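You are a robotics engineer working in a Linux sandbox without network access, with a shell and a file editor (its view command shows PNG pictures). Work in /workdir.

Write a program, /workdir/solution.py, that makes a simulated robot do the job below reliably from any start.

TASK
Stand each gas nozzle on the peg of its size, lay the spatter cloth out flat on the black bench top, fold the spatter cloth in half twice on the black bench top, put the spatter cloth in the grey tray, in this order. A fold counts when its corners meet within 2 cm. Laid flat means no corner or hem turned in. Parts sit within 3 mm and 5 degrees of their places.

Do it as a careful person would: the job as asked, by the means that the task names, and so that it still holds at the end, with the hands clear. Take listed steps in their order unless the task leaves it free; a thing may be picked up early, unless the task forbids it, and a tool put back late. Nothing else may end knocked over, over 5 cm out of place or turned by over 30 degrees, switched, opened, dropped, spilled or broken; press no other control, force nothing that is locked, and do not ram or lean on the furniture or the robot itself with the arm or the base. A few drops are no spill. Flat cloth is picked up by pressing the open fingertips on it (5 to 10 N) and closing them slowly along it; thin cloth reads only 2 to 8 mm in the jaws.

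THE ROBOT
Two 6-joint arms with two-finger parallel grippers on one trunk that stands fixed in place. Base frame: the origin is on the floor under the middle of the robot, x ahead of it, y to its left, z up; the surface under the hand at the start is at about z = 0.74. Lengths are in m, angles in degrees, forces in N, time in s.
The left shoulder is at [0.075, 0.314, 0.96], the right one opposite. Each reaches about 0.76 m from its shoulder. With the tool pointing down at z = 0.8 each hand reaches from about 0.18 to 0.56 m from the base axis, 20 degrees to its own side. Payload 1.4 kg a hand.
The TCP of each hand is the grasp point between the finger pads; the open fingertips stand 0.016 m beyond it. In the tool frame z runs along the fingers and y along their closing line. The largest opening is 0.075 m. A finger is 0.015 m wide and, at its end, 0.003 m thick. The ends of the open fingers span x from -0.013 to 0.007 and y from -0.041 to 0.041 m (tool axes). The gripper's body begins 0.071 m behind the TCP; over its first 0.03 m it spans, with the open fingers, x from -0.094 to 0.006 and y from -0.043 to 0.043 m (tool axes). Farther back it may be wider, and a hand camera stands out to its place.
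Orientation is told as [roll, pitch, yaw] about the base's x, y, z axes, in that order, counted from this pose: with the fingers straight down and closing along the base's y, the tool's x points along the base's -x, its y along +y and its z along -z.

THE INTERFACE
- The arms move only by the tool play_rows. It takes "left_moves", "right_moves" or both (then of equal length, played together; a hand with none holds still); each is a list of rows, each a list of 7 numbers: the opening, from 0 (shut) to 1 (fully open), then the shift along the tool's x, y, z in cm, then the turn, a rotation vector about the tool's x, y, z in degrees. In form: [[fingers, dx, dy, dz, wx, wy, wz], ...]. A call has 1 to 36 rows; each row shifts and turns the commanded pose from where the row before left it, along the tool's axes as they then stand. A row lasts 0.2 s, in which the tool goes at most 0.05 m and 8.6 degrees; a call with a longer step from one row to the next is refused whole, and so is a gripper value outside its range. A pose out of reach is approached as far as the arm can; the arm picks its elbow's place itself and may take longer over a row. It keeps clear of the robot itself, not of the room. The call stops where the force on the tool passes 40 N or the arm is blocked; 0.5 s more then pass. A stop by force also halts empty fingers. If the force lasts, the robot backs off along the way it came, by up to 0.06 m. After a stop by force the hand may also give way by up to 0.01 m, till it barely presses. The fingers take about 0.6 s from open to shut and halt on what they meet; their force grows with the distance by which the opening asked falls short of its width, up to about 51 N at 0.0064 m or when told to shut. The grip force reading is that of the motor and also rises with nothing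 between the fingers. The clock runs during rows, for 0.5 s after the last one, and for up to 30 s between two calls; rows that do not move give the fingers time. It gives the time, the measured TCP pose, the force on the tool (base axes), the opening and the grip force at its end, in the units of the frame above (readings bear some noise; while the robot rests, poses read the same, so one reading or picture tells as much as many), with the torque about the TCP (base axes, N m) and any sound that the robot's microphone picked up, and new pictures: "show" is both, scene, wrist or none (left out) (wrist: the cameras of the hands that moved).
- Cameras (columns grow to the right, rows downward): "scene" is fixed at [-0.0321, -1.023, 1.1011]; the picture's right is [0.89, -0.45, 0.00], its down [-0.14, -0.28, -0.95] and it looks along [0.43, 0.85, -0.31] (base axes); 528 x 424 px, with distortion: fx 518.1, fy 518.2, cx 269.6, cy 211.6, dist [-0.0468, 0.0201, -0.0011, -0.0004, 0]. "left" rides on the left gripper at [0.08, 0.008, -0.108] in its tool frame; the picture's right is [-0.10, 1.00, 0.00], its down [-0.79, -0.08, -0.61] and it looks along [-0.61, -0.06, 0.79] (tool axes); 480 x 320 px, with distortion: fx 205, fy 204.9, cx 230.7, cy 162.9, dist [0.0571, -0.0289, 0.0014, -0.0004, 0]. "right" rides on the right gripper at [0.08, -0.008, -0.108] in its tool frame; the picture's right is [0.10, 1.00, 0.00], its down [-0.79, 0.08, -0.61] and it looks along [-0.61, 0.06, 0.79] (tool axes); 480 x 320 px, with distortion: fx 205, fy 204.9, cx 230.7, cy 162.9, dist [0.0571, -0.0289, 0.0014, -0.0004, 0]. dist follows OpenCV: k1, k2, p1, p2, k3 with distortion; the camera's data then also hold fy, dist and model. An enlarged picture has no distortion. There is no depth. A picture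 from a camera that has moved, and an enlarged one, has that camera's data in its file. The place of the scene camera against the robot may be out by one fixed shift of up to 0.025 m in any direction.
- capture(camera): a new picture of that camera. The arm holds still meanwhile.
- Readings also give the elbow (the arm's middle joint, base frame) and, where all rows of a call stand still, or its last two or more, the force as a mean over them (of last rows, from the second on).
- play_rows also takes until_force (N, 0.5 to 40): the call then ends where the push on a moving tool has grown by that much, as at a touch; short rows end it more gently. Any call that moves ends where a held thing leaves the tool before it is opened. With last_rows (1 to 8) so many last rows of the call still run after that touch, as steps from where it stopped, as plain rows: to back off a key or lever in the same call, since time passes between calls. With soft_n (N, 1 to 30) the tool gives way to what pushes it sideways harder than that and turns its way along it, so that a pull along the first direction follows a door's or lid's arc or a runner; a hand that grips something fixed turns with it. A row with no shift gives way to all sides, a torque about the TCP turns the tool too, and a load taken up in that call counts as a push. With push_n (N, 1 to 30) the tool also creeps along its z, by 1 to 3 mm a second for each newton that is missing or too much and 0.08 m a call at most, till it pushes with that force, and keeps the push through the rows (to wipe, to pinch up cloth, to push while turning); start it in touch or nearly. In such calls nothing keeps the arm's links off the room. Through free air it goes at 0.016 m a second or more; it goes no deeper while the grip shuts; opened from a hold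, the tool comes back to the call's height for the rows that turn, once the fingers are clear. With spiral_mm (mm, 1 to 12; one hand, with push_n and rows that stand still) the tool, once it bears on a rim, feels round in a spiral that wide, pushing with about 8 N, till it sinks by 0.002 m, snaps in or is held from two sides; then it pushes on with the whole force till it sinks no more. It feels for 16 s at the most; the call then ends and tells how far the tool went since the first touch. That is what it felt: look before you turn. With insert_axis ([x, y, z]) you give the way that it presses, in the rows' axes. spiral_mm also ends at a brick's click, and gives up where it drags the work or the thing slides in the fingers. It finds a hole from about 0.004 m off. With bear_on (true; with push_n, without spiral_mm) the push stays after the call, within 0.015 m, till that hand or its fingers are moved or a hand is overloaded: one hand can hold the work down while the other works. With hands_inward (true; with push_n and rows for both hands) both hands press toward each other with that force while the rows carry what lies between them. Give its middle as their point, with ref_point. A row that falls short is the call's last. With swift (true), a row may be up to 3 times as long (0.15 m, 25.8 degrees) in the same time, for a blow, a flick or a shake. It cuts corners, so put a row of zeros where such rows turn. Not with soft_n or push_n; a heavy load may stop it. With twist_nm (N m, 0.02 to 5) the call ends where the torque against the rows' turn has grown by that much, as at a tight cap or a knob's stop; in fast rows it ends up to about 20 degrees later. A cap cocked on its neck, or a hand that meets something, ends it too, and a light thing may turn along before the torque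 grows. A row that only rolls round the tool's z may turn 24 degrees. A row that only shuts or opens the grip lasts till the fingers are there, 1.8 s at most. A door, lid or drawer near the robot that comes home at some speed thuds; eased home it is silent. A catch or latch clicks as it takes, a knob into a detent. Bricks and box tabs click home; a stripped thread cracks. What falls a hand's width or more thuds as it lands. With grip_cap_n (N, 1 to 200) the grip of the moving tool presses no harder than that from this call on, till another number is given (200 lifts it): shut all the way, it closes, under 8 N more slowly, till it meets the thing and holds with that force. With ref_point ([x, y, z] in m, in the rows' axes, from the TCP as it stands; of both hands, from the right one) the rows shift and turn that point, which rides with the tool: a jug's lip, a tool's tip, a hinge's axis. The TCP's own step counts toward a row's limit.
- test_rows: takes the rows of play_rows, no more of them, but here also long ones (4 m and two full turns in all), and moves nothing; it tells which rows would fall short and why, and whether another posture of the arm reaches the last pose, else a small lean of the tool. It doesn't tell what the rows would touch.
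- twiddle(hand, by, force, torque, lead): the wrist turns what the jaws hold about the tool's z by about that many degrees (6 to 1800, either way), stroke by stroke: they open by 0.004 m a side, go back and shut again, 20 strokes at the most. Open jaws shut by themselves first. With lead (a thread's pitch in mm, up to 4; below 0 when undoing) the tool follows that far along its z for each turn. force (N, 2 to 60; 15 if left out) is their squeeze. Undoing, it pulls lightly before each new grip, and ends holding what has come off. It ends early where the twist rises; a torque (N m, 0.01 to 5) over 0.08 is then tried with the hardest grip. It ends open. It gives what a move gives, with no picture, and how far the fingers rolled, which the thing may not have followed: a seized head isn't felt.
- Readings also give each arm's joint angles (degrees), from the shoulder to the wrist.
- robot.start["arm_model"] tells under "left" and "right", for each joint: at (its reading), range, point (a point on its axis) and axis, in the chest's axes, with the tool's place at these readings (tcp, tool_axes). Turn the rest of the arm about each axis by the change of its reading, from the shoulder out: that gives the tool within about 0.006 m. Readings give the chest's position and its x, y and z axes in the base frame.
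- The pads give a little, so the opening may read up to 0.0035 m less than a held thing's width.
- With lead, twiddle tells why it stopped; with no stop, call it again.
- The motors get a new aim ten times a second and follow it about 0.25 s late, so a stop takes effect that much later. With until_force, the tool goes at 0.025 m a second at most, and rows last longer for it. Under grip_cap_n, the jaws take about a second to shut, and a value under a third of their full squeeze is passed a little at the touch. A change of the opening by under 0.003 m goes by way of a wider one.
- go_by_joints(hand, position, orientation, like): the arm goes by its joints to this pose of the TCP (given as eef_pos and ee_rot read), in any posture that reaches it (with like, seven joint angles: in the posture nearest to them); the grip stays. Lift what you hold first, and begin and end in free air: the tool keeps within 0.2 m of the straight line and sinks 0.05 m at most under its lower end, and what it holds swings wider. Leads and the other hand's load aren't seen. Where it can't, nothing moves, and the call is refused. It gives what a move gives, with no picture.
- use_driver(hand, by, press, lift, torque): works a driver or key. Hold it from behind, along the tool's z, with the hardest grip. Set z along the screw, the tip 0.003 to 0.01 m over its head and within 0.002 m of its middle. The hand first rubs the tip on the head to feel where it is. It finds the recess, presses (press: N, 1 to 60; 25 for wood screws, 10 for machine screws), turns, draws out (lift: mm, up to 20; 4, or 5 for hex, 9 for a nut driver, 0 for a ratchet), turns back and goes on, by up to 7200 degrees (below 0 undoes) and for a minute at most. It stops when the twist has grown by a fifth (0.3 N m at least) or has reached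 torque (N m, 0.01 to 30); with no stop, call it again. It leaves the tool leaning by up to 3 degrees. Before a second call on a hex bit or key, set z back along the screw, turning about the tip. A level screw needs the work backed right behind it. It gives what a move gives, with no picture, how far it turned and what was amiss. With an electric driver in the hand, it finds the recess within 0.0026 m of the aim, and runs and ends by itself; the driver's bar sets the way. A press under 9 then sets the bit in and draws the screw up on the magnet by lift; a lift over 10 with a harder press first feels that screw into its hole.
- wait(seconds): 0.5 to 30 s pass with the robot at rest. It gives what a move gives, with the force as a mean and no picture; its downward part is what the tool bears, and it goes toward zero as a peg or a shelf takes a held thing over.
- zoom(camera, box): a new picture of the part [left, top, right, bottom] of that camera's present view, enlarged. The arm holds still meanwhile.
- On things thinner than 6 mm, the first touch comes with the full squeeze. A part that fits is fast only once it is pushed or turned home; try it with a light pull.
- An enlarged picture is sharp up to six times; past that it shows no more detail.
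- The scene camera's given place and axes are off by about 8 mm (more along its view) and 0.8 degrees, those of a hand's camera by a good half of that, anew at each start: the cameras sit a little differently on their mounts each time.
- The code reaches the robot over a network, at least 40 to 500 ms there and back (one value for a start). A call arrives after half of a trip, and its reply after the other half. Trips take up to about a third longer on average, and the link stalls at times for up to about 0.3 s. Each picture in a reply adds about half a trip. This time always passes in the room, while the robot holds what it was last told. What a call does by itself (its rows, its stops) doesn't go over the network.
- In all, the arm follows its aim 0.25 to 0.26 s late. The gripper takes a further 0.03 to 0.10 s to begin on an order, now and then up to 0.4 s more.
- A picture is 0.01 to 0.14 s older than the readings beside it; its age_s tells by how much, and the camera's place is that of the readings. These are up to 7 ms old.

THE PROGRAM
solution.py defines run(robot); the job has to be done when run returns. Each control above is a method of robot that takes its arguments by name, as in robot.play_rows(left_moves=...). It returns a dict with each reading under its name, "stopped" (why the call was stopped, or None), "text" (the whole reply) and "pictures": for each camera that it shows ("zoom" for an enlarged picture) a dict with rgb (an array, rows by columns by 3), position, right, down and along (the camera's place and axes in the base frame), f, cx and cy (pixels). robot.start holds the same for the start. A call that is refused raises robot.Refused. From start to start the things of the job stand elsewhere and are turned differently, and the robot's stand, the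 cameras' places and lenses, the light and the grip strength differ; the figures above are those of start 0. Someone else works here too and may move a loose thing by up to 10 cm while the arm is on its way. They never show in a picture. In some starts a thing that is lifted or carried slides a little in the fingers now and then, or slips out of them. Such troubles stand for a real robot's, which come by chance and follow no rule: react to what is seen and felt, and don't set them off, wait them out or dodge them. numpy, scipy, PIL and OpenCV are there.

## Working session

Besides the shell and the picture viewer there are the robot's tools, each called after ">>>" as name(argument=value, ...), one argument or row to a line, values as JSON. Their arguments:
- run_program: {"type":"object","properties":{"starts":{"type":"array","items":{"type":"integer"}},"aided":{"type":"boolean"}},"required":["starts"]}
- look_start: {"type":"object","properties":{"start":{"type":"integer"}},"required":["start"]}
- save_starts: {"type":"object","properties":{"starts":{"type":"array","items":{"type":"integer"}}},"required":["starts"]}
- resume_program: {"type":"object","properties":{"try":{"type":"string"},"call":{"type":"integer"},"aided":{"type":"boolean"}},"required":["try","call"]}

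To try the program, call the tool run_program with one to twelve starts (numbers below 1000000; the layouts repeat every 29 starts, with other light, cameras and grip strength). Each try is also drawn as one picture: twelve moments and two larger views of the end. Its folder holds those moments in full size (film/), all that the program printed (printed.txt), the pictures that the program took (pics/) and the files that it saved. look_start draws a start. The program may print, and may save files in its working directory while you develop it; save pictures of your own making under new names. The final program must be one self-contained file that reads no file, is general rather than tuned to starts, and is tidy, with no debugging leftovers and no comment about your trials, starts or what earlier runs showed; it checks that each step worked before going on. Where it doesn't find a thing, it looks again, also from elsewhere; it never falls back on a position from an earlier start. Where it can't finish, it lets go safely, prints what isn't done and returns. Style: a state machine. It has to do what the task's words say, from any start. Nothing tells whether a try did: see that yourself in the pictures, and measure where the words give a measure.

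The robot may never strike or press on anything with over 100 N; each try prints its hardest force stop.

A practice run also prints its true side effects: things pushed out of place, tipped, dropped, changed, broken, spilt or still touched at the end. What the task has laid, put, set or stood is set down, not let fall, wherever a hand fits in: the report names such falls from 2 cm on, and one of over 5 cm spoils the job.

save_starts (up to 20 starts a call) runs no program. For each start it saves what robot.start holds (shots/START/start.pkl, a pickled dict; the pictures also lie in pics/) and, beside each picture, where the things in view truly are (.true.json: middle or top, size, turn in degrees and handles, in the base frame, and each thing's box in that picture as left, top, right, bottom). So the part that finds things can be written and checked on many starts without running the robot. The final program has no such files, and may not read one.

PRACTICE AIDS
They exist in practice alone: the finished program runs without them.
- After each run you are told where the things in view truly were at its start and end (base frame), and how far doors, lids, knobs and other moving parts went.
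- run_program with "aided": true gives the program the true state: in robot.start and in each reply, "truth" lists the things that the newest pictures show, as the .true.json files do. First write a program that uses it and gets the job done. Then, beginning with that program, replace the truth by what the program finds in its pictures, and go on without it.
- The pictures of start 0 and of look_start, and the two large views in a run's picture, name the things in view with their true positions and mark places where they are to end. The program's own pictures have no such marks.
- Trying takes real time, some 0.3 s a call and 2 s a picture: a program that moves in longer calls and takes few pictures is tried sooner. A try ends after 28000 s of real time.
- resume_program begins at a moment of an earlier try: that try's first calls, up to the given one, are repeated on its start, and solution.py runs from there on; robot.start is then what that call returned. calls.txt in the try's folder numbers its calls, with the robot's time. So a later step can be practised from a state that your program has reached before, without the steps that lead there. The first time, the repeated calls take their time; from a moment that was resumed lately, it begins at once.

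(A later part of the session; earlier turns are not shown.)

```bash
cd /workdir; cat src/25_cloth.py src/30_arm.py
```

```text
# ---------------------------------------------------------------- the bench and the tray

class Room:
    """A map of what stands in the way on the bench: pale things, the tray and the strip."""

    GRID = Grid((0.05, -0.85), (1.0, 0.95), 0.005)

    def __init__(self, strip):
        self.strip, self.tray = strip, None
        self.pale, self.bare = np.zeros((2, *self.GRID.shape), bool)

    def add(self, view):
        lightness, plain = view.pale()
        lightness, seen = view.from_above(lightness, self.GRID, BENCH)
        plain = seen & (view.from_above(plain.astype(np.uint8), self.GRID, BENCH)[0] > 0)
        pale = (plain & (lightness > 0.5)).astype(np.uint8)
        things = np.zeros_like(pale)
        for contour in cv2.findContours(pale, cv2.RETR_EXTERNAL, cv2.CHAIN_APPROX_SIMPLE)[0]:
            if cv2.contourArea(contour) * self.GRID.step ** 2 > 0.003:
                cv2.fillConvexPoly(things, cv2.convexHull(contour), 1)
        self.pale |= things > 0
        self.bare |= plain & (things == 0) & (np.abs(lightness) < 0.3)

    def clearances(self, low_things=True):
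        """A function that gives the distance of points from the things; negative inside."""
        taken = (self.pale & ~self.bare).astype(np.uint8)
        taken = cv2.morphologyEx(taken, cv2.MORPH_OPEN, np.ones((3, 3)))
        taken = cv2.morphologyEx(taken, cv2.MORPH_CLOSE, np.ones((15, 15)))
        boxes = [rectangle(self.strip.p, np.degrees(self.strip.pose[2]), *PLATE[:2])]
        boxes += [self.tray.corners] if self.tray else []
        for box in boxes if low_things else []:
            cv2.fillConvexPoly(taken, self.GRID.cell(box)[:, ::-1].round().astype(np.int32), 1)
        distances = np.minimum(cv2.distanceTransform(1 - taken, cv2.DIST_L2, 5), 100)
        distances -= cv2.distanceTransform(taken, cv2.DIST_L2, 5)
        return lambda points: self.GRID.step * map_coordinates(
            distances, self.GRID.cell(points).T, order=1, mode='nearest')


class Tray:
    """The tray as a pale square; its way is the axis that points most to the right."""

    def __init__(self, view):
        lightness, plain = view.pale()
        votes = np.where(plain, np.clip(lightness * 4 - 0.8, -0.4, 1), 0)
        size, z = (TRAY_SIDE, TRAY_SIDE), BENCH + TRAY_HEIGHT
        grid = Grid(view.p[:2] - 0.6, view.p[:2] + 0.6, 0.008)
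        _, place, yaw = best_box(view, votes, grid, z, size, range(-45, 45, 6))
        grid = Grid(place - 0.24, place + 0.24, 0.003)
        match, self.p, yaw = best_box(view, votes, grid, z, size, np.arange(-6, 7, 1.5) + yaw)
        self.yaw = wrapped(yaw, 90)
        self.way = -across(direction(self.yaw))
        self.corners = rectangle(self.p, self.yaw, *size)
        self.found = match > 0.6


# ---------------------------------------------------------------- the cloth in the picture

def cloth_mask(view):
    orange = ((view.warmth > 0.14) & (view.redness > 0.28 * view.warmth)
              & (view.redness < 0.85 * view.warmth) & (view.hidden == 0))
    return cv2.morphologyEx(orange.astype(np.uint8), cv2.MORPH_OPEN, np.ones((3, 3)))


def cloth_patches(view, z):
    """The contours of all large pieces of cloth in the picture."""
    contours, _ = cv2.findContours(cloth_mask(view), cv2.RETR_EXTERNAL, cv2.CHAIN_APPROX_NONE)
    least = min(0.01 * view.hidden.size, (0.04 * view.f / (view.p[2] - z)) ** 2)
    return [contour[:, 0] for contour in contours if cv2.contourArea(contour) > least]


def cloth_edges(view, z=BENCH + 0.002):
    """Points of the cloth's outline that are really seen, on a level plane."""
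    pixels = np.vstack(cloth_patches(view, z) + [np.zeros((0, 2), int)])
    margin = 2 * int(2 + view.f / 80) + 1
    blind = cv2.dilate(view.hidden, np.ones((margin, margin)))
    blind[:3] = blind[-3:] = blind[:, :3] = blind[:, -3:] = 1
    return view.on_plane(pixels[blind[pixels[:, 1], pixels[:, 0]] == 0], z)[:, :2]


def fitted_line(points, way):
    """A point on the line through the points, and its direction as near as may be to the way."""
    line = cv2.fitLine(points.astype(np.float32), cv2.DIST_L1, 0, 1e-4, 1e-3).ravel().astype(float)
    return line[2:], line[:2] * np.sign(line[:2] @ way)


class Corner:
    """A corner of the cloth and the ways in which its two hems leave it."""

    def __init__(self, p, ways, blunt=0.0):
        self.p, self.ways, self.blunt = p, ways, blunt

    @property
    def angle(self):
        return float(np.degrees(np.arccos(np.clip(self.ways[0] @ self.ways[1], -1, 1))))

    def inside(self, first, second):
        """The place so far along the first hem and so far along the second."""
        return self.p + self.ways[0] * first + self.ways[1] * second

    def on_outline(self, edges, within=0.04, span=(0.006, 0.05)):
        """This corner as these outline points show it, or None."""
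        near = edges[np.linalg.norm(edges - self.p, axis=1) < within + span[1]]
        if len(near) < 10:
            return None
        tip = near[np.argmin(near @ (self.ways[0] + self.ways[1]))]
        offsets = edges - tip
        distances = np.linalg.norm(offsets, axis=1)
        lines = []
        for way, other in (self.ways, self.ways[::-1]):
            hem = edges[(distances > span[0]) & (distances < span[1])
                        & (offsets @ way > offsets @ other)]
            if len(hem) < 5 or np.ptp(hem @ way) < 0.012:
                return None
            lines.append(fitted_line(hem, way))
        corner = Corner(tip, [way for _, way in lines])
        if length(tip - self.p) > within or not 50 < corner.angle < 130:
            return None
        normals = np.array([across(way) for _, way in lines])
        crossing = np.linalg.solve(normals, [across(way) @ point for point, way in lines])
        corner.blunt = float(np.linalg.norm(near - crossing, axis=1).min())
        corner.p = crossing if corner.blunt < 0.006 else tip
        return corner

    def on_cloth(self, view, within=0.05):
        """This corner where it lies on top of other cloth, found by its hems' shadows, or None."""
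        grid = Grid(self.p - 0.12, self.p + 0.12, 0.001)
        inner = cv2.erode(cloth_mask(view), np.ones((9, 9))).astype(np.float32)
        light, seen = view.from_above(view.light, grid, BENCH + 0.004)
        inner = view.from_above(inner, grid, BENCH + 0.004)[0] * seen
        around = (cv2.GaussianBlur(light * inner, (0, 0), 4)
                  / (cv2.GaussianBlur(inner, (0, 0), 4) + 1e-3))
        dark = (around - cv2.GaussianBlur(light, (0, 0), 0.8)) * (inner > 0.99)
        dark = np.clip(dark / np.sqrt((dark ** 2).sum() / (inner.sum() + 1) + 1e-12), -1.0, 1.0)
        steps = np.arange(-within, within, grid.step)
        places = self.p + np.stack(np.meshgrid(steps, steps), -1).reshape(-1, 2)
        scores, ways = [], []
        for way in self.ways:
            trials = [direction(heading(way) + off) for off in range(-18, 19, 2)]
            lines = np.array([map_coordinates(
                dark, grid.cell(places[:, None] + np.linspace(0.002, 0.06, 30)[:, None] * trial).T,
                order=1).mean(0) for trial in trials])
            scores.append(lines.max(0))
            ways.append(np.array(trials)[lines.argmax(0)])
        best = np.argmax(np.sqrt(np.maximum(scores, 0)).sum(0))
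        if min(score[best] for score in scores) < 0.2:
            return None
        return Corner(places[best], [way[best] for way in ways])


def middle_and_yaw(corners):
    """Of the cloth with these corners; the yaw is that from its near side to its far side."""
    places = np.array([corner.p for corner in corners])
    return places.mean(0), heading(places[2:].sum(0) - places[:2].sum(0))


def side_lengths(corners):
    """Of the near, right, far and left side."""
    return np.array([length(corners[k].p - corners[k - 3].p) for k in range(4)])


class Outline:
    """The cloth's outline on the bench, from views of one camera."""

    GRID = Grid((0.05, -0.85), (0.95, 0.6), 0.002)

    def __init__(self, views, z=BENCH + 0.002):
        cloth, seen = np.zeros((2, *self.GRID.shape), bool)
        for view in views:
            mask = np.zeros_like(view.hidden)
            cv2.drawContours(mask, [patch[:, None] for patch in cloth_patches(view, z)], -1, 1, -1)
            mask, shown = view.from_above(mask, self.GRID, z)
            cloth |= shown & (mask > 0)
            seen |= shown
        _, labels, boxes, _ = cv2.connectedComponentsWithStats(
            cv2.dilate(cloth.astype(np.uint8), np.ones((25, 25))))
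        self.found = len(boxes) > 1
        if not self.found:
            return
        cloth &= labels == 1 + boxes[1:, 4].argmax()
        points = self.GRID.place(np.argwhere(cloth)).astype(np.float32)
        self.hull = cv2.convexHull(points)[:, 0].astype(float)
        self.area = cv2.contourArea(self.hull.astype(np.float32))
        edges = np.vstack([cloth_edges(view, z) for view in views])
        low, high = self.hull.min(0) - 0.01, self.hull.max(0) + 0.01
        self.edges = edges[((edges > low) & (edges < high)).all(1)]
        blind = cv2.dilate((~seen).astype(np.uint8), np.ones((7, 7)))
        self.whole = not blind[tuple(self.GRID.cell(self.polygon()).round().astype(int).T)].any()

    def polygon(self):
        return cv2.approxPolyDP(self.hull.astype(np.float32), 0.012, True)[:, 0].astype(float)

    def lengthways(self, yaw):
        """The heading of the outline's longer axis, as near as may be to this yaw."""
        _, size, angle = cv2.minAreaRect(self.hull.astype(np.float32))
        return yaw + wrapped(angle + 90 * (size[1] > size[0]) - yaw, 180)

    def corners(self, yaw=0.0):
        """Near left, near right, far right and far left corner as seen along about this yaw."""
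        middle, size, angle = cv2.minAreaRect(self.hull.astype(np.float32))
        quarters = round((yaw - angle) / 90)
        box = rectangle(middle, angle + 90 * quarters, *(size[::-1] if quarters % 2 else size))
        corners = []
        for k, (sideways, lengthways) in enumerate([(1, 3), (0, 2), (3, 1), (2, 0)]):
            guess = Corner(box[k], [unit(box[sideways] - box[k]), unit(box[lengthways] - box[k])])
            corner = guess.on_outline(self.edges, 0.07, (0.025, 0.09))
            if corner is None:
                gaps = np.linalg.norm(self.hull - guess.p, axis=1)
                guess.p, guess.blunt = self.hull[gaps.argmin()], float(gaps.min())
            corners.append(corner or guess)
        return corners

    def vertex_pairs(self, least, most):
        """Pairs of the outline's vertices so far apart, as corners of a hem that would join them."""
        polygon, middle = self.polygon(), self.hull.mean(0)
        for first, second in itertools.combinations(polygon, 2):
            if least < length(second - first) < most:
                way = unit(second - first)
                inward = across(way) * np.sign(across(way) @ (middle - first))
                yield Corner(first, [way, inward]), Corner(second, [-way, inward])

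    def whole_hems(self):
        """The long hems that lie out with both their corners, each with a measure of its flaws."""
        hems = []
        for guesses in self.vertex_pairs(LONG - 0.07, LONG + 0.04):
            ends = [guess.on_outline(self.edges, 0.03, (0.01, 0.07)) for guess in guesses]
            if None in ends or ((self.hull - guesses[0].p) @ guesses[0].ways[1]).min() < -0.04:
                continue
            skew = max(abs(wrapped(heading(way) - heading(guessed)))
                       for end, guess in zip(ends, guesses) for way, guessed in zip(end.ways, guess.ways))
            flaw = (max(0.0, LONG - length(ends[0].p - ends[1].p)) + skew / 1500
                    + max(end.blunt for end in ends))
            if skew < 30 and flaw < 0.08:
                hems.append((flaw, sorted(ends, key=lambda end: -end.p[1])))
        return hems

    def turned_hem(self):
        """The best square corner, and where the other end of its long hem lies if turned in."""
        polygon, options = self.polygon(), []
        for k, vertex in enumerate(polygon):
            others = [other for other in np.roll(polygon, -k, axis=0) if length(other - vertex) > 0.05]
            ways = [unit(others[0] - vertex), unit(others[-1] - vertex)]
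            for guess in (Corner(vertex, ways), Corner(vertex, ways[::-1])):
                corner = guess.on_outline(self.edges, 0.03, (0.01, 0.14))
                if corner is not None:
                    opposite = np.linalg.norm(self.hull - corner.inside(LONG, SHORT), axis=1).min()
                    options.append((abs(corner.angle - 90) / 200 + opposite, corner))
        if not options:
            return None
        free = min(options, key=lambda option: option[0])[1]
        inward = across(free.ways[0]) * np.sign(across(free.ways[0]) @ free.ways[1])
        along, deep = ((self.edges - free.p) @ way for way in (free.ways[0], inward))
        hem_end = along[np.abs(deep) < 0.01].max()
        crease = self.edges[(deep > 0.015) & (deep < 0.15) & (along > hem_end - 0.03)]
        if len(crease) < 5:
            return None
        origin, way = fitted_line(crease, inward)
        ways = [mirrored(hem, np.zeros(2), way) for hem in (-free.ways[0], inward)]
        return free, Corner(mirrored(free.inside(LONG, 0), origin, way), ways)


# ---------------------------------------------------------------- arms

class Chain:
    """The kinematics of one arm."""

    def __init__(self, model, chest):
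        self.moving = [k for k, axis in enumerate(model['axis']) if length(axis) > 0.5]
        self.rest = np.radians(model['at'])[self.moving]
        self.low, self.high = np.radians(model['range'])[self.moving].T
        self.points = np.array(model['point'])[self.moving] + chest
        self.axes = np.array([unit(model['axis'][k]) for k in self.moving])
        self.tcp = np.array(model['tcp']) + chest
        self.tool = Rotation.from_matrix(np.array(model['tool_axes']).T).as_matrix()
        self.shoulder = self.points[0]

    def forward(self, joints):
        R, t, axes, points = np.eye(3), np.zeros(3), [], []
        for axis, point, angle in zip(self.axes, self.points, joints - self.rest):
            axes.append(R @ axis)
            points.append(R @ point + t)
            step = turn(axis * angle)
            R, t = R @ step, t + R @ (point - step @ point)
        p = R @ self.tcp + t
        return p, R @ self.tool, np.vstack([np.cross(axes, p - np.array(points)).T, np.array(axes).T])

    def solve(self, p, R):
        """Joint angles for this pose and whether they reach it."""
        azimuth = heading(p - self.shoulder)
        swing = np.radians([azimuth, azimuth - heading(np.cross(R[:, 1], UP))])
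        joints = np.radians([0.0, 30.0, 90.0, 50.0, 90.0, 0.0])
        joints[0] = swing[0] * self.axes[0, 2]
        joints[5] = swing[1] * self.axes[0, 2]
        previous = np.inf
        for count in range(25):
            now, axes, jacobian = self.forward(joints)
            error = np.r_[p - now, 0.2 * cv2.Rodrigues(R @ axes.T)[0].ravel()]
            if length(error) < 5e-4 or (count > 5 and length(error) > 0.97 * previous):
                break
            previous = length(error)
            jacobian[3:] *= 0.2
            step = np.linalg.solve(jacobian.T @ jacobian + 2e-5 * np.eye(6), jacobian.T @ error)
            joints = np.clip(joints + step * min(1.0, 0.5 / np.abs(step).max()), self.low, self.high)
        return joints, length(error) < 5e-4


def tips_at(place, height, R):
    """The TCP pose that puts the fingertips this high over a place on the bench."""
    return at(place, BENCH + height) - R[:, 2] * TIP, R


def clear_of_stand(eye, place):
    """Whether the robot's stand leaves the view of this place on the bench free."""
    share = (STAND[1] - BENCH) / max(eye[2] - BENCH, 0.01)
    return place[0] + (eye[0] - place[0]) * share > STAND[0]


def rolling_axis(R):
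    """The level axis about which a turn raises one fingertip against the other."""
    return unit(np.cross(R[:, 1], UP))


def row_count(shift, swing, step):
    return int(max(1, np.ceil(length(shift) / step), np.ceil(np.degrees(length(swing)) / 7.5)))


class Arm:
    """One arm with its camera. Poses are the true ones, as far as they are known."""

    SIGMA = np.r_[[0.02] * 6, [0.004] * 3, [0.025] * 3, [0.001] * 3, [0.012] * 3]
    STIFFNESS = np.array([80.0, 80.0, 80.0, 10.0, 10.0, 10.0])  # of the joints, N m per radian

    def __init__(self, link, name):
        start = link.robot.start
        self.link, self.name = link, name
        self.side = 1 if name == 'left' else -1
        self.chain = Chain(link.model[name], np.array(start['chest position']))
        self.grip = min(1.0, self.width / FULL_OPENING)
        self.offsets = np.zeros(len(self.SIGMA))  # of the joints, in base axes, in tool axes
        self.shift = np.zeros(3)  # of the fingers against the camera
        self.roll = 0.0  # at which both fingertips last bore alike
        p, R = self.reading()
        self.lens = View(link.picture(name))
        self.mount_p, self.mount_R = R.T @ (self.lens.p - p), R.T @ self.lens.R

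    def value(self, key):
        return self.link.reading[f'{self.name}_{key}']

    @property
    def width(self):
        return self.value('gripper_width')

    def reading(self):
        return np.array(self.value('eef_pos')), from_angles(*self.value('ee_rot'))

    def joints(self):
        return np.radians(self.value('joint angles'))[self.chain.moving]

    def error_basis(self, joints):
        _, R, jacobian = self.chain.forward(joints)
        return np.hstack([jacobian, np.eye(6), np.kron(np.eye(2), R)])

    def pose(self):
        p, R = self.reading()
        error = self.error_basis(self.joints()) @ self.offsets
        return p + error[:3], turn(error[3:]) @ R

    def as_read(self, p, R):
        error = self.error_basis(self.chain.solve(p, R)[0]) @ self.offsets
        return p - error[:3], turn(-error[3:]) @ R

    def reaches(self, p, R):
        """Whether the pose lies in reach with some room to every limit."""
        chain = self.chain
        joints, solved = chain.solve(np.asarray(p, float), R)
        if solved:
            joints, solved = chain.solve(*self.as_read(p, R))
        room = np.minimum(joints - chain.low, chain.high - joints).min()
        return solved and room > np.radians(4) and joints[2] > np.radians(36)

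    def tips(self):
        p, R = self.pose()
        return p + R[:, 2] * TIP

    def camera(self):
        p, R = self.pose()
        return p + R @ (self.mount_p - self.shift)

    def bodies(self):
        """Convex pieces that cover the gripper and its camera."""
        p, R = self.pose()
        wrist = np.array(list(itertools.product((-0.1, 0.11), (-0.06, 0.06), (-0.06, -0.2))))
        return [body @ R.T + p for body in gripper_bodies(self.width) + [wrist]]

    def yielding(self, force):
        """The change of the command that makes the tool press down where it stands."""
        jacobian = self.chain.forward(self.joints())[2]
        return -force * (jacobian / self.STIFFNESS) @ jacobian[2]

    def tip_moment(self):
        """The torque that tells which fingertip bears more."""
        R = self.pose()[1]
        moment = np.array(self.value('moment')) - np.cross(R[:, 2] * TIP, self.value('ft_force'))
        return float(moment @ rolling_axis(R))

    def rows(self, path, step=0.04, counts=None):
        """Rows through the poses (p, R, grip) of a path; counts fixes the rows of each leg."""
        rows, (p, R) = [], self.reading()
        for leg, (goal_p, goal_R, grip) in enumerate(path):
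            goal_p, goal_R = self.as_read(np.asarray(goal_p, float), goal_R)
            swing = turn_vector(R.T @ goal_R)
            number = counts[leg] if counts else row_count(goal_p - p, swing, step)
            for k in range(number):
                shift = (R @ turn(swing * k / number)).T @ (goal_p - p) * 100 / number
                rows.append([grip, *shift, *np.degrees(swing / number)])
            p, R = goal_p, goal_R
        return rows

    def play(self, rows, **options):
        return self.link.play({self: rows}, **options)

    def move(self, p, R=None, grip=None, step=0.04, within=0.012, tries=3):
        """Goes straight to a pose, and on until it is there; tells whether it got there."""
        R = self.pose()[1] if R is None else R
        grip = self.grip if grip is None else grip
        for _ in range(tries):
            self.play(self.rows([(p, R, grip)], step))
            now_p, now_R = self.pose()
            if length(now_p - p) < within and length(turn_vector(now_R.T @ R)) < 0.02 + 3 * within:
                return True
        return False

    def travel(self, p, R, grip=None, height=0.87):
        """Goes to a pose in free air, by way of a safe height."""
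        grip = self.grip if grip is None else grip
        now_p, now_R = self.pose()
        path = []
        if now_p[2] < height - 0.015:
            path.append((at(now_p, height), now_R, self.grip))
        if now_p[0] < 0.27 and abs(now_p[1]) < 0.3 and length((p - now_p)[:2]) > 0.1:
            path.append(([0.29, now_p[1], max(height, now_p[2])], now_R, self.grip))
        start_yaw, end_yaw = (heading(np.cross(axes[:, 1], UP)) for axes in (now_R, R))
        if abs(start_yaw - end_yaw) > 120:
            middle = at((now_p + p) / 2, max(height, (now_p[2] + p[2]) / 2))
            path.append((middle, pointing((start_yaw + end_yaw) / 2, 10), grip))
        if p[2] < height - 0.015:
            path.append((at(p, height), R, grip))
        self.play(self.rows(path + [(p, R, grip)], 0.045))
        return length(self.pose()[0] - p) < 0.012 or self.move(p, R, grip, tries=2)

    def set_grip(self, opening, **options):
        return self.play([[opening / FULL_OPENING, 0, 0, 0, 0, 0, 0]], **options)

    def park(self):
        place = at(self.chain.shoulder + [0.17, 0.18 * self.side, 0], 0.96)
        if length(self.pose()[0] - place) > 0.03:
            self.travel(place, pointing(25 * self.side), 1.0, height=0.9)

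    def leaning(self, p, R, lean):
        """The axes R leant away from the shoulder, which lengthens the reach."""
        outward = unit(at(p - self.chain.shoulder, 0))
        return turn(np.cross(outward, UP) * np.radians(lean)) @ R

    def eased(self, p, R):
        """The pose leant about its fingertips as little as the reach asks."""
        tips = p + R[:, 2] * TIP
        for lean in range(0, 61, 3):
            axes = self.leaning(tips, R, lean)
            if self.reaches(tips - axes[:, 2] * TIP, axes):
                return tips - axes[:, 2] * TIP, axes
        return p, R

    def viewpoint(self, target, distance, yaw, lowest=0.86):
        """A pose in reach from which the camera sees the target above the fingers."""
        sight = self.mount_p + self.mount_R @ unit([0.0, -0.42, 1.0]) * distance
        options = [(lean, off) for lean in (0, 8, 16, 24, 32, 40, 48, -10)
                   for off in (0, 15, -15, 30, -30, 50, -50)]
        for lean, off in sorted(options, key=lambda o: abs(o[0]) + 0.6 * abs(o[1])):
            R = self.leaning(target, pointing(yaw + off), lean)
            p = target - R @ sight
            p = at(p, max(p[2], lowest))
            if self.reaches(p, R):
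                return p, R
        return None

    def look_at(self, target, distance, yaw):
        pose = self.viewpoint(target, distance, yaw)
        if pose is None:
            return None
        self.travel(*pose, grip=1.0)
        return self.look()

    def tilt_for(self, place, height, yaw, least=0):
        """The least forward tilt with which the fingertips reach this high over the place."""
        for tilt in range(least, 81, 5):
            if self.reaches(*tips_at(place, height, pointing(yaw, tilt))):
                return tilt
        raise Trouble(f'the {self.name} hand does not reach the cloth')

    def tilted(self, place, yaw, least=0):
        """The least tilted axes with a level closing line for work at a place on the bench."""
        return pointing(yaw, max(self.tilt_for(place, height, yaw, least) for height in (0.0, 0.08)))

    def stretched(self, place, height, R):
        """The pose with the fingertips over the place, leant as far as the reach asks."""
        for lean in range(0, 81, 4):
            pose = tips_at(place, height, self.leaning(at(place, 0), R, lean))
            if self.reaches(*pose):
                return pose
        raise Trouble(f'the {self.name} hand does not reach far enough')

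    def reach_out(self, p, yaw, grip=1.0):
        self.travel(*self.stretched(p, p[2] - BENCH - TIP, pointing(yaw)), grip=grip)

    def look_from(self, p, yaw, grip=1.0):
        self.reach_out(p, yaw, grip)
        return self.look()

    def look(self, around=None, margin=0.0):
        """A picture, enlarged to the given points if there are any."""
        box = None
        if around is not None:
            lens = copy.copy(self.lens)
            lens.p, lens.R = self.camera(), self.pose()[1] @ self.mount_R
            pixels = np.clip(lens.pixels(around), 0, lens.size)
            pad = 2 * margin * lens.f / max(0.08, lens.local(around)[:, 2].mean())
            size = lens.size * np.clip(((np.ptp(pixels, axis=0) + pad) / lens.size).max(), 0.2, 0.9)
            corner = np.clip((pixels.min(0) + pixels.max(0) - size) / 2, 0, lens.size - size)
            box = [int(value) for value in (*corner, *(corner + size))]
        view = View(self.link.picture(self.name, box))
        view.read_R = view.R @ self.mount_R.T
        view.read_p = view.p - view.read_R @ self.mount_p
        view.arm, view.basis, view.opening = self, self.error_basis(self.joints()), self.width
        return self.placed(view)

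    def placed(self, view):
        """The view with its camera where it is now believed to have been."""
        error = view.basis @ self.offsets
        view.tool_p, view.tool_R = view.read_p + error[:3], turn(error[3:]) @ view.read_R
        view.p = view.tool_p + view.tool_R @ (self.mount_p - self.shift)
        view.R = view.tool_R @ self.mount_R
        view.hidden = np.zeros_like(view.hidden)
        for body in gripper_bodies(view.opening):
            view.hide(body @ view.tool_R.T + view.tool_p)
        return view

    def find_fingers(self, views):
        """Measures how the camera sits on its mount from views with the fingers open."""
        light = np.mean([view.light for view in views], axis=0)
        shift, share = finger_shift(views[0], light, self.mount_R.T, -self.mount_R.T @ self.mount_p,
                                    views[0].opening)
        if share > 0.6:
            self.shift = shift
        return share > 0.6


class Link:
    """The calls to the robot and its latest readings."""

    def __init__(self, robot):
        self.robot, self.reading = robot, robot.start
        self.model = robot.start['arm_model']

    def picture(self, camera, box=None):
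        if box is None:
            return self.robot.capture(camera=camera)['pictures'][camera]
        return self.robot.zoom(camera=camera, box=box)['pictures']['zoom']

    def play(self, moves, **options):
        """Plays the rows of one or both arms; tells why they were stopped, if they were."""
        for first in range(0, len(next(iter(moves.values()))), 36):
            part = {arm: [[float(value) for value in row] for row in rows[first:first + 36]]
                    for arm, rows in moves.items()}
            self.reading = self.robot.play_rows(
                **{f'{arm.name}_moves': rows for arm, rows in part.items()}, **options)
            for arm, rows in part.items():
                arm.grip = rows[-1][0]
            if self.reading['stopped']:
                return self.reading['stopped']
        return None

    def wait(self, seconds):
        self.reading = self.robot.wait(seconds=seconds)


class Calibration:
    """Estimates the strip's place and both arms' offsets from all views of the strip."""

    LOOSENESS = np.diag(np.r_[[0.0012] * 3, [0.004] * 3] ** 2)

    def __init__(self, arms, strip):
        self.arms, self.first, self.strip = arms, strip, strip
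        self.equations = []

    def add(self, view, fit):
        self.add_all([(view, fit)])

    def add_all(self, sightings):
        """Takes in fits of the strip to views that their arms have just placed."""
        self.equations += [self.equation(view, fit) for view, fit in sightings]
        sigma = np.r_[Arm.SIGMA, Arm.SIGMA, 0.05, 0.05, 0.2]
        matrix = np.diag(sigma ** -2) + sum(a.T @ w @ a for a, w, _ in self.equations)
        state = np.linalg.solve(matrix, sum(a.T @ w @ b for a, w, b in self.equations))
        for arm, offsets in zip(self.arms, state[:-3].reshape(2, -1)):
            arm.offsets = offsets
        self.strip = Strip(*(self.first.pose + state[-3:]))

    def equation(self, view, fit):
        arm, count = view.arm, len(Arm.SIGMA)
        to_tool = lever(view.tool_p - view.p)
        from_tool = np.linalg.inv(to_tool)
        information = from_tool.T @ fit.information @ from_tool
        information = np.linalg.solve(np.eye(6) + information @ self.LOOSENESS, information)
        sliding = lever(view.tool_p - self.strip.p)[:, [0, 1, 5]]
        row = np.zeros((6, 2 * count + 3))
        row[:, count * self.arms.index(arm):][:, :count] = view.basis
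        row[:, -3:] = -sliding
        seen = (to_tool @ fit.x + view.basis @ arm.offsets
                - sliding @ (self.strip.pose - self.first.pose))
        return row, information, seen
```

```bash
cd /workdir; sed -n 255,480p src/70_cloth.py; cat src/40_hands.py
```

```text
             [(0.26, 0.265), (0.17, 0.2), (0.09, 0.115), (-0.005, 0.035)], [(0.013, 0.009)]]
    NEAR_LIFT = [[(0.04, 0.11)], [(-0.005, 0.035)], [(0.013, 0.009)]]
    FAR_LIFT = [[(0.33, 0.08)], [(0.305, 0.049)], [(0.285, 0.009)]]

    def held_out(self, path, hold):
        """Legs that hold a long hem out across the cloth's place."""
        return [self.abreast([(self.near + x + lead * (height < 0.2), self.middle + arm.side * hold.span / 2)
                              for arm, lead in zip(self.arms, hold.leads)],
                             height, [pointing(yaw) for yaw in hold.yaws])
                for x, height in path]

    def lay(self, way, hold):
        """Takes the held hem along its way, no wider than the cloth allows, and lets go.

        The hands land moving inward, so that the corners beyond the fingers trail outward.
        """
        self.hands.follow(self.held_out(way[0], hold), 0.0)
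        allowed = length(self.left.tips() - self.right.tips())
        if allowed < hold.span - 0.02:
            hold.span = allowed - 0.01
        for stage in way[1:-1]:
            self.carry(self.hands, self.held_out(stage, hold), 0.023)
        hold.span -= 0.02
        self.carry(self.hands, self.held_out(way[-1], hold), 0.01)
        self.hands.let_go(0.045, 0.07)

    def smooth(self, out, beyond):
        """Presses on both corners of the hem just laid and draws them outward and apart."""
        corners = []
        for arm in self.arms:
            guess = Corner(arm.tips()[:2] + [out * beyond, 0.025 * arm.side],
                           [np.array([0.0, -arm.side]), np.array([-out, 0.0])])
            corners.append(self.find_corner(arm, guess, self.NEAR_HEM))
        starts = [corner.inside(0.013, 0.016) for corner in corners]
        pull = np.clip((LONG - length(corners[0].p - corners[1].p)) / 2, 0, 0.04) + 0.01
        ends = [start + unit(starts[0] - starts[1]) * pull * arm.side + [out * 0.012, 0]
                for arm, start in zip(self.arms, starts)]
        axes = [arm.tilted(end, 0) if out > 0 else pointing(0) for arm, end in zip(self.arms, ends)]
        self.hands.slide([[(start + (end - start) * share, R) for start, end, R in zip(starts, ends, axes)]
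                          for share in (0.0, 0.5, 1.0)], 0.0015, 3.0)

    def spread_out(self, outline, open_side=None):
        """Hangs the cloth by a long hem and lays it down toward the robot.

        Of a folded cloth, the hem on its open side is taken; else a hem that faces the robot.
        """
        self.choose_place()
        self.passes.append('spread')
        facing = np.array([-1.0, 0.0]) if open_side is None else open_side
        hems = [(flaw, ends) for flaw, ends in outline.whole_hems() if ends[0].ways[1] @ facing < 0.5]
        turned = outline.turned_hem()
        if hems:
            hold = self.take_hem(min(hems, key=lambda hem: hem[0])[1], self.HEM)
        elif turned and self.seek_flaps:
            self.seek_flaps = False
            hold = self.take_turned_hem(*turned)
        else:
            hold = self.take_hem(self.widest_tips(outline), self.TIP)
        self.seek_flaps = True
        self.lay(self.DRAPE, hold)

    def lay_near_hem(self, corners):
        """Lifts the near hem, so that it falls open and draws the cloth taut, and smooths it."""
        way = self.DRAPE if self.passes[-1:] in ([], ['spread']) else self.NEAR_LIFT
        self.passes.append('near')
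        self.choose_place()
        self.lay(way, self.take_hem(corners[:2], self.NEAR_HEM))
        self.smooth(-1, 0.02)

    def lay_far_hem(self, corners):
        """Lifts the far hem a little, so that what is tucked under falls out, and smooths it."""
        self.passes.append('far')
        self.lay(self.FAR_LIFT, self.take_hem(corners[:1:-1], self.FAR_HEM))
        self.smooth(1, 0.065)

    @staticmethod
    def is_spread(outline, corners):
        """Whether the cloth lies open and square to the robot, whatever its hems do."""
        lacks = [LONG, SHORT] * 2 - side_lengths(corners)
        return (-0.04 < lacks.min() and lacks.max() < 0.15 and outline.area > 0.75 * LONG * SHORT
                and abs(middle_and_yaw(corners)[1]) < 30)

    def flaws(self, corners):
        """Whether the near hem, the far hem and the short sides show a turned-in part or a ridge."""
        slack = 0.002 * np.clip(len(self.passes) - 2, 0, 6)
        excess = side_lengths(corners) - [LONG, SHORT] * 2
        wrong = (excess < np.array([-0.009, 0.002] * 2) - slack) | (excess > 0.026 + slack)
        blunt = [corner.blunt > 0.014 + slack for corner in corners]
        return wrong[0] or any(blunt[:2]), wrong[2] or any(blunt[2:]), wrong[1] or wrong[3]

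    def is_flat(self, corners):
        return self.passes[-1:] == ['near'] and not any(self.flaws(corners))

    def far_hem_is_due(self, corners):
        near, far, _ = self.flaws(corners)
        return self.passes[-2:] == ['near'] * 2 or (self.passes[-1:] == ['near'] and (far or not near))

    # ---- the first fold

    RIDGE = 0.045  # the jaws' opening for a pinch in the middle of a side
    LAYING = [(0.12, 0.99), (0.32, 0.88), (0.56, 0.65), (0.8, 0.28), (1.0, 0.0)]

    @staticmethod
    def middle_of(first, second, side):
        """The middle of the edge between two corners; the cloth lies on this side of it."""
        way = unit(second.p - first.p)
        return Corner((first.p + second.p) / 2, [way, across(way) * side])

    @staticmethod
    def onto_edge(edge, edges):
        along, inward = ((edges - edge.p) @ np.array(edge.ways).T).T
        inward = inward[(np.abs(along) < 0.015) & (np.abs(inward) < 0.05)]
        if len(inward) == 0:
            raise Trouble('an edge of the cloth is not where it was')
        return Corner(edge.inside(0, np.median(inward)), edge.ways)

    def measure_sides(self, corners):
        """The two corners and the middle of each hand's side, as that hand sees them."""
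        sides = {self.left: (corners[0], corners[3]), self.right: (corners[1], corners[2])}
        middles = [self.middle_of(*ends, -arm.side) for arm, ends in sides.items()]
        self.hands.hover([(edge.inside(0, 0.02), arm.tilted(edge.p, heading(edge.ways[1])))
                          for arm, edge in zip(self.arms, middles)], 0.078, self.RIDGE)
        for k, (arm, ends) in enumerate(sides.items()):
            edges = cloth_edges(self.look(arm), BENCH + 0.0015)
            sides[arm] = [end.on_outline(edges, 0.05, (0.012, 0.07)) or end for end in ends]
            middles[k] = self.onto_edge(self.middle_of(*sides[arm], -arm.side), edges)
        return sides, middles

    def imbalance(self, arm, ends):
        """How much longer the near half of the held side is than the far half, or None."""
        edges, tips = cloth_edges(self.look(arm), BENCH + 0.0015), arm.tips()[:2]
        guesses = [Corner(end.p + unit(tips - end.p) * self.RIDGE, end.ways) for end in ends]
        near, far = (guess.on_outline(edges, 0.05, (0.008, 0.05)) for guess in guesses)
        if near is None or far is None:
            return None
        return length(near.p - tips) - length(far.p - tips)

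    def take_middles(self, corners):
        """Pinches up a ridge at the middle of each short side; gives the places."""
        sides, middles = self.measure_sides(corners)
        places = [edge.inside(self.leads[arm], 0.02) for arm, edge in zip(self.arms, middles)]
        goals = {arm: (place, arm.tilted(place, heading(edge.ways[1])))
                 for arm, place, edge in zip(self.arms, places, middles)}
        todo = list(self.arms)
        for attempt in range(3):
            Hands(*todo).hover([goals[arm] for arm in todo], 0.06, self.RIDGE)
            Hands(*todo).pinch([goals[arm] for arm in todo], self.RIDGE, 8.0 + attempt, 0.0015)
            todo = [arm for arm in todo if not self.HEM.holds(arm)]
            if not todo:
                break
            Hands(*todo).let_go(self.RIDGE, 0.04)
        self.carry(self.hands, [[tips_at(place, 0.06, R) for place, R in goals.values()]], 0.015)
        imbalances = [self.imbalance(arm, sides[arm]) or 0.0 for arm in self.arms]
        if np.abs(imbalances).max() > 0.024:
            for arm, imbalance in zip(self.arms, imbalances):
                self.leads[arm] -= 0.18 * imbalance
            raise Trouble('the cloth is not held at its middle')
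        return places

    def fold_first(self, corners):
        """Lifts the cloth by the middles of its short sides and lays it down toward the robot.

        The hands come down along an arc, so that both halves trail behind the crease.
        """
        self.passes = ['spread']
        places = self.take_middles(corners)
        end = np.array([max(0.28, self.near), self.middle])
        span = length(self.left.tips()[:2] - self.right.tips()[:2]) + 0.004
        hang = (SHORT - self.RIDGE) / 2 + 0.002
        axes = [pointing(heading(places[1] - places[0]) + half) for half in (0, 180)]
        self.carry(self.hands, [self.abreast(places, height, axes) for height in (0.09, hang + 0.03)], 0.02)

        def leg(share, height):
            tilt = turn([0, -np.radians(25 * share), 0])
            return self.abreast([end + [(hang + 0.09) * (1 - share), arm.side * span / 2]
                                 for arm in self.arms], height,
                                [tilt @ pointing(-90 * arm.side) for arm in self.arms])

        self.carry(self.hands, [leg(0.0, hang + 0.03)], 0.02)
        self.carry(self.hands, [leg(share, 0.012 + (hang - 0.012) * rise)
                                for share, rise in self.LAYING], 0.015)
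        self.hands.let_go(0.025)

    @staticmethod
    def is_halved(corners, slack=1.0):
        """Whether the outline, seen along the crease, is that of the cloth with its corners met."""
        near, crease, far, hems = (side_lengths(corners) - [SHORT / 2, LONG] * 2) / slack
        return (max(abs(near), abs(far)) < 0.017 and abs(near + far) < 0.022
                and abs(crease) < 0.025 and -0.02 < hems < 0.035)

    # ---- turning on the bench

    def slide_round(self, start, ends, size, fingers, top):
        """Slides the folded cloth from a (middle, yaw) to the best of the (cost, middle, yaw)."""
        clearance = self.room.clearances()

        def room(middle, yaw):
            sides = round_trip(rectangle(middle, yaw, *size))
            return min(clearance(sides).min(), sides[:, 0].min() - self.near + 0.035, 0.02)

        _, *end = max(ends, key=lambda option: room(*option[1:]) - option[0])
        offsets = np.mgrid[-4:5, -4:9].reshape(2, -1).T * 0.01
        legs = []
        for share in np.linspace(0, 1, 7):
            middle, yaw = (first + (last - first) * share for first, last in zip(start, end))
            if 0 < share < 1:
                middle = middle + max(offsets, key=lambda o: room(middle + o, yaw) - 0.3 * length(o))
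            goals = [fingers(arm, middle, yaw, share) for arm in self.arms]
            legs.append([(place, arm.stretched(place, 0.0, R)[1])
                         for arm, (place, R) in zip(self.arms, goals)])
        self.hands.slide(legs, top)
        return end

    def turn_lengthways(self, corners):
        """Turns the once folded cloth till its long side points ahead."""
        def fingers(arm, middle, yaw, share):
            place = middle - direction(yaw) * 0.125 * arm.side
            return place, arm.leaning(at(place, 0), pointing(yaw + 45 - 45 * arm.side), 20 * share)

        ends = [(1e-4 * abs(yaw + 10) + 0.05 * abs(y),
                 np.array([self.near + np.sin(np.radians(-yaw)) * SHORT / 4 + direction(yaw)[0] * LONG / 2, y]), yaw)
                for y in self.middle + np.arange(-0.2, 0.15, 0.01) for yaw in range(-35, 1, 5)]
        self.slide_round(middle_and_yaw(corners), ends, (LONG, SHORT / 2), fingers, 0.003)

    def turn_to_tray(self, corners):
        """Turns the twice folded cloth till its last crease faces the tray."""


# ---------------------------------------------------------------- handling cloth

STILL = [0.0] * 6


class Hands:
    """One or two arms that move in step."""

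    def __init__(self, *arms):
        self.arms, self.link = arms, arms[0].link

    def follow(self, legs, grip, step=0.03, **options):
        """Goes through legs of one pose for each arm."""
        counts, last = [], [arm.pose() for arm in self.arms]
        legs = [[arm.eased(np.asarray(p, float), R) for arm, (p, R) in zip(self.arms, leg)] for leg in legs]
        for leg in legs:
            counts.append(max(row_count(np.subtract(p, p0), turn_vector(R0.T @ R), step)
                              for (p0, R0), (p, R) in zip(last, leg)))
            last = leg
        return self.link.play({arm: arm.rows([(*leg[k], grip) for leg in legs], counts=counts)
                               for k, arm in enumerate(self.arms)}, **options)

    def go(self, legs, grip, step=0.03):
        """Like follow, but makes sure that the hands get there."""
        for _ in range(3):
            stopped = self.follow(legs, grip, step)
            if stopped:
                raise Trouble(f'a move was stopped: {stopped}')
            gaps = [length(arm.pose()[0] - p) for arm, (p, _) in zip(self.arms, legs[-1])]
            if max(gaps) < 0.025:
                return
            legs = legs[-1:]
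        raise Trouble('the hands do not get to their places')

    def hover(self, goals, height, opening):
        """Brings the fingertips over (place, axes), by way of a safe height."""
        ends = [tips_at(place, height, R) for place, R in goals]
        poses, legs = [arm.pose() for arm in self.arms], []
        if max(length((p - end)[:2]) for (p, _), (end, _) in zip(poses, ends)) > 0.06:
            legs.append([(at(p, max(p[2], 0.86)), R) for p, R in poses])
            legs.append([([max(end[0], 0.3), end[1] + 0.02 * arm.side, 0.87], R)
                         for arm, (end, R) in zip(self.arms, ends)])
        self.go(legs + [ends], opening / FULL_OPENING, 0.045)

    def nudge(self, changes, grip, count):
        """Rows that shift and turn each arm's command by a small change (base axes)."""
        moves = {}
        for arm, change in zip(self.arms, changes):
            R = arm.reading()[1]
            moves[arm] = [[grip, *(R.T @ change[:3] * 100 / count),
                           *np.degrees(R.T @ change[3:] / count)]] * count
        return moves

    def play(self, *parts):
        return self.link.play({arm: sum((part[arm] for part in parts), []) for arm in self.arms})

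    def grips(self, values):
        return {arm: [[value, *STILL] for value in values] for arm in self.arms}

    def press(self, goals, opening, force, top):
        """Sets the open fingertips down at (place, axes) so that both bear alike."""
        grip = opening / FULL_OPENING
        slopes = [R[2, 1] for _, R in goals]
        goals = [(place, turn(rolling_axis(R) * arm.roll) @ R)
                 for arm, (place, R) in zip(self.arms, goals)]
        for height, step in ((0.04, 0.03), (0.012, 0.015), (0.012, 0.015)):
            self.follow([[tips_at(place, top + height, R) for place, R in goals]], grip, step)
        gaps = [np.r_[tips_at(place, top, R)[0] - arm.pose()[0], turn_vector(R @ arm.pose()[1].T)]
                for arm, (place, R) in zip(self.arms, goals)]
        presses = [arm.yielding(force) for arm in self.arms]
        self.play(self.nudge(gaps, grip, 4), self.nudge(presses, grip, 6), self.grips([grip] * 2))
        rolls = [0.0] * len(self.arms)
        for _ in range(7):
            changes = []
            for k, arm in enumerate(self.arms):
                lack, lean = force - arm.value('ft_force')[2], arm.tip_moment()
                uneven = abs(lean) > 0.25 * force * opening and lack < force / 2
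                if uneven and rolls[k] is not None:
                    turned = rolls[k] * lean < 0
                    roll = -rolls[k] / 2 if turned else rolls[k] or np.sign(lean) * 0.011
                    rolls[k] = roll if abs(roll) > 0.004 else None
                else:
                    roll = 0.0
                changes.append(arm.yielding(np.clip(lack, -6, 6) * (abs(lack) > 2))
                               + np.r_[0, 0, 0, rolling_axis(arm.pose()[1]) * roll])
            if not np.any(changes):
                break
            self.play(self.nudge(changes, grip, 2), self.grips([grip]))
        for arm, slope in zip(self.arms, slopes):
            arm.roll = float(np.clip(arm.pose()[1][2, 1] - slope, -0.035, 0.035))
        return presses

    def closing(self, arm, count, draw, rise):
        """Rows that shut the jaws; with a draw, that fingertip stands still and higher by the rise."""
        R, width = arm.reading()[1], arm.width
        widths = np.linspace(width, 0, count + 1)
        rolls = np.diff(np.minimum(rise / np.maximum(widths, 0.001), 0.18)) * np.sign(R[:2, 1] @ draw)
        rows = []
        for grip, roll in zip(widths[1:] / FULL_OPENING, rolls):
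            swing = rolling_axis(R) * roll
            shift = at(draw, 0) * width / 2 / count - np.cross(swing, R[:, 2] * TIP)
            rows.append([min(grip, 1.0), *(R.T @ shift * 100), *np.degrees(R.T @ swing)])
            R = turn(swing) @ R
        return rows

    def pinch(self, goals, opening, force=8.0, top=0.002, draws=None, rise=0.0):
        """Presses the open fingertips on the cloth and shuts them slowly along it."""
        presses = self.press(goals, opening, force, top)
        draws = draws or [np.zeros(2)] * len(self.arms)
        for _ in range(3):
            count = int(max(arm.width for arm in self.arms) / 0.0045) + 1
            closing = {arm: self.closing(arm, count, draw, rise) for arm, draw in zip(self.arms, draws)}
            if not self.play(closing, self.grips([0.0] * 2)):
                break
            again = self.nudge(presses, 0.0, 4)
            self.play({arm: [[arm.width / FULL_OPENING, *row[1:]] for row in rows]
                       for arm, rows in again.items()})
        self.play(self.nudge([-press for press in presses], 0.0, 3))

    def let_go(self, opening=0.04, rise=0.08):
        grip = opening / FULL_OPENING
        self.play(self.grips([grip * share for share in (0.25, 0.5, 0.75, 1, 1)]))
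        self.rise(rise, grip)

    def rise(self, height, grip):
        self.follow([[(p + UP * height, R) for p, R in (arm.pose() for arm in self.arms)]], grip, 0.02)

    def set_down(self, goals, top, force):
        """Brings the shut fingertips down on the cloth at (place, axes) to bear with this force."""
        for _ in range(2):
            self.follow([[tips_at(place, top + 0.012, R) for place, R in goals]], 0.0, 0.015)
        changes = [np.r_[0, 0, BENCH + top - arm.tips()[2], 0, 0, 0] + arm.yielding(force)
                   for arm in self.arms]
        self.play(self.nudge(changes, 0.0, 5), self.grips([0.0] * 2))

    def lift_off(self, force, height=0.09):
        self.play(self.nudge([np.r_[0, 0, 0.006, 0, 0, 0] - arm.yielding(force)
                              for arm in self.arms], 0.0, 3))
        self.rise(height, 0.0)

    def slide(self, legs, top, force=4.0):
        """Presses the shut fingertips on the cloth and takes it through legs of (place, axes)."""
        self.hover(legs[0], 0.06, 0.0)
        self.set_down(legs[0], top, force)
        for leg in legs[1:]:
            lacks = [np.clip(force - arm.value('ft_force')[2], -4, 3) for arm in self.arms]
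            goals = [tips_at(place, arm.tips()[2] - BENCH, R) for arm, (place, R) in zip(self.arms, leg)]
            extra = [arm.yielding(0.7 * lack) for arm, lack in zip(self.arms, lacks)]
            self.follow([[(p + more[:3], turn(more[3:]) @ R)
                          for (p, R), more in zip(goals, extra)]], 0.0, 0.012)
        self.lift_off(force)
```

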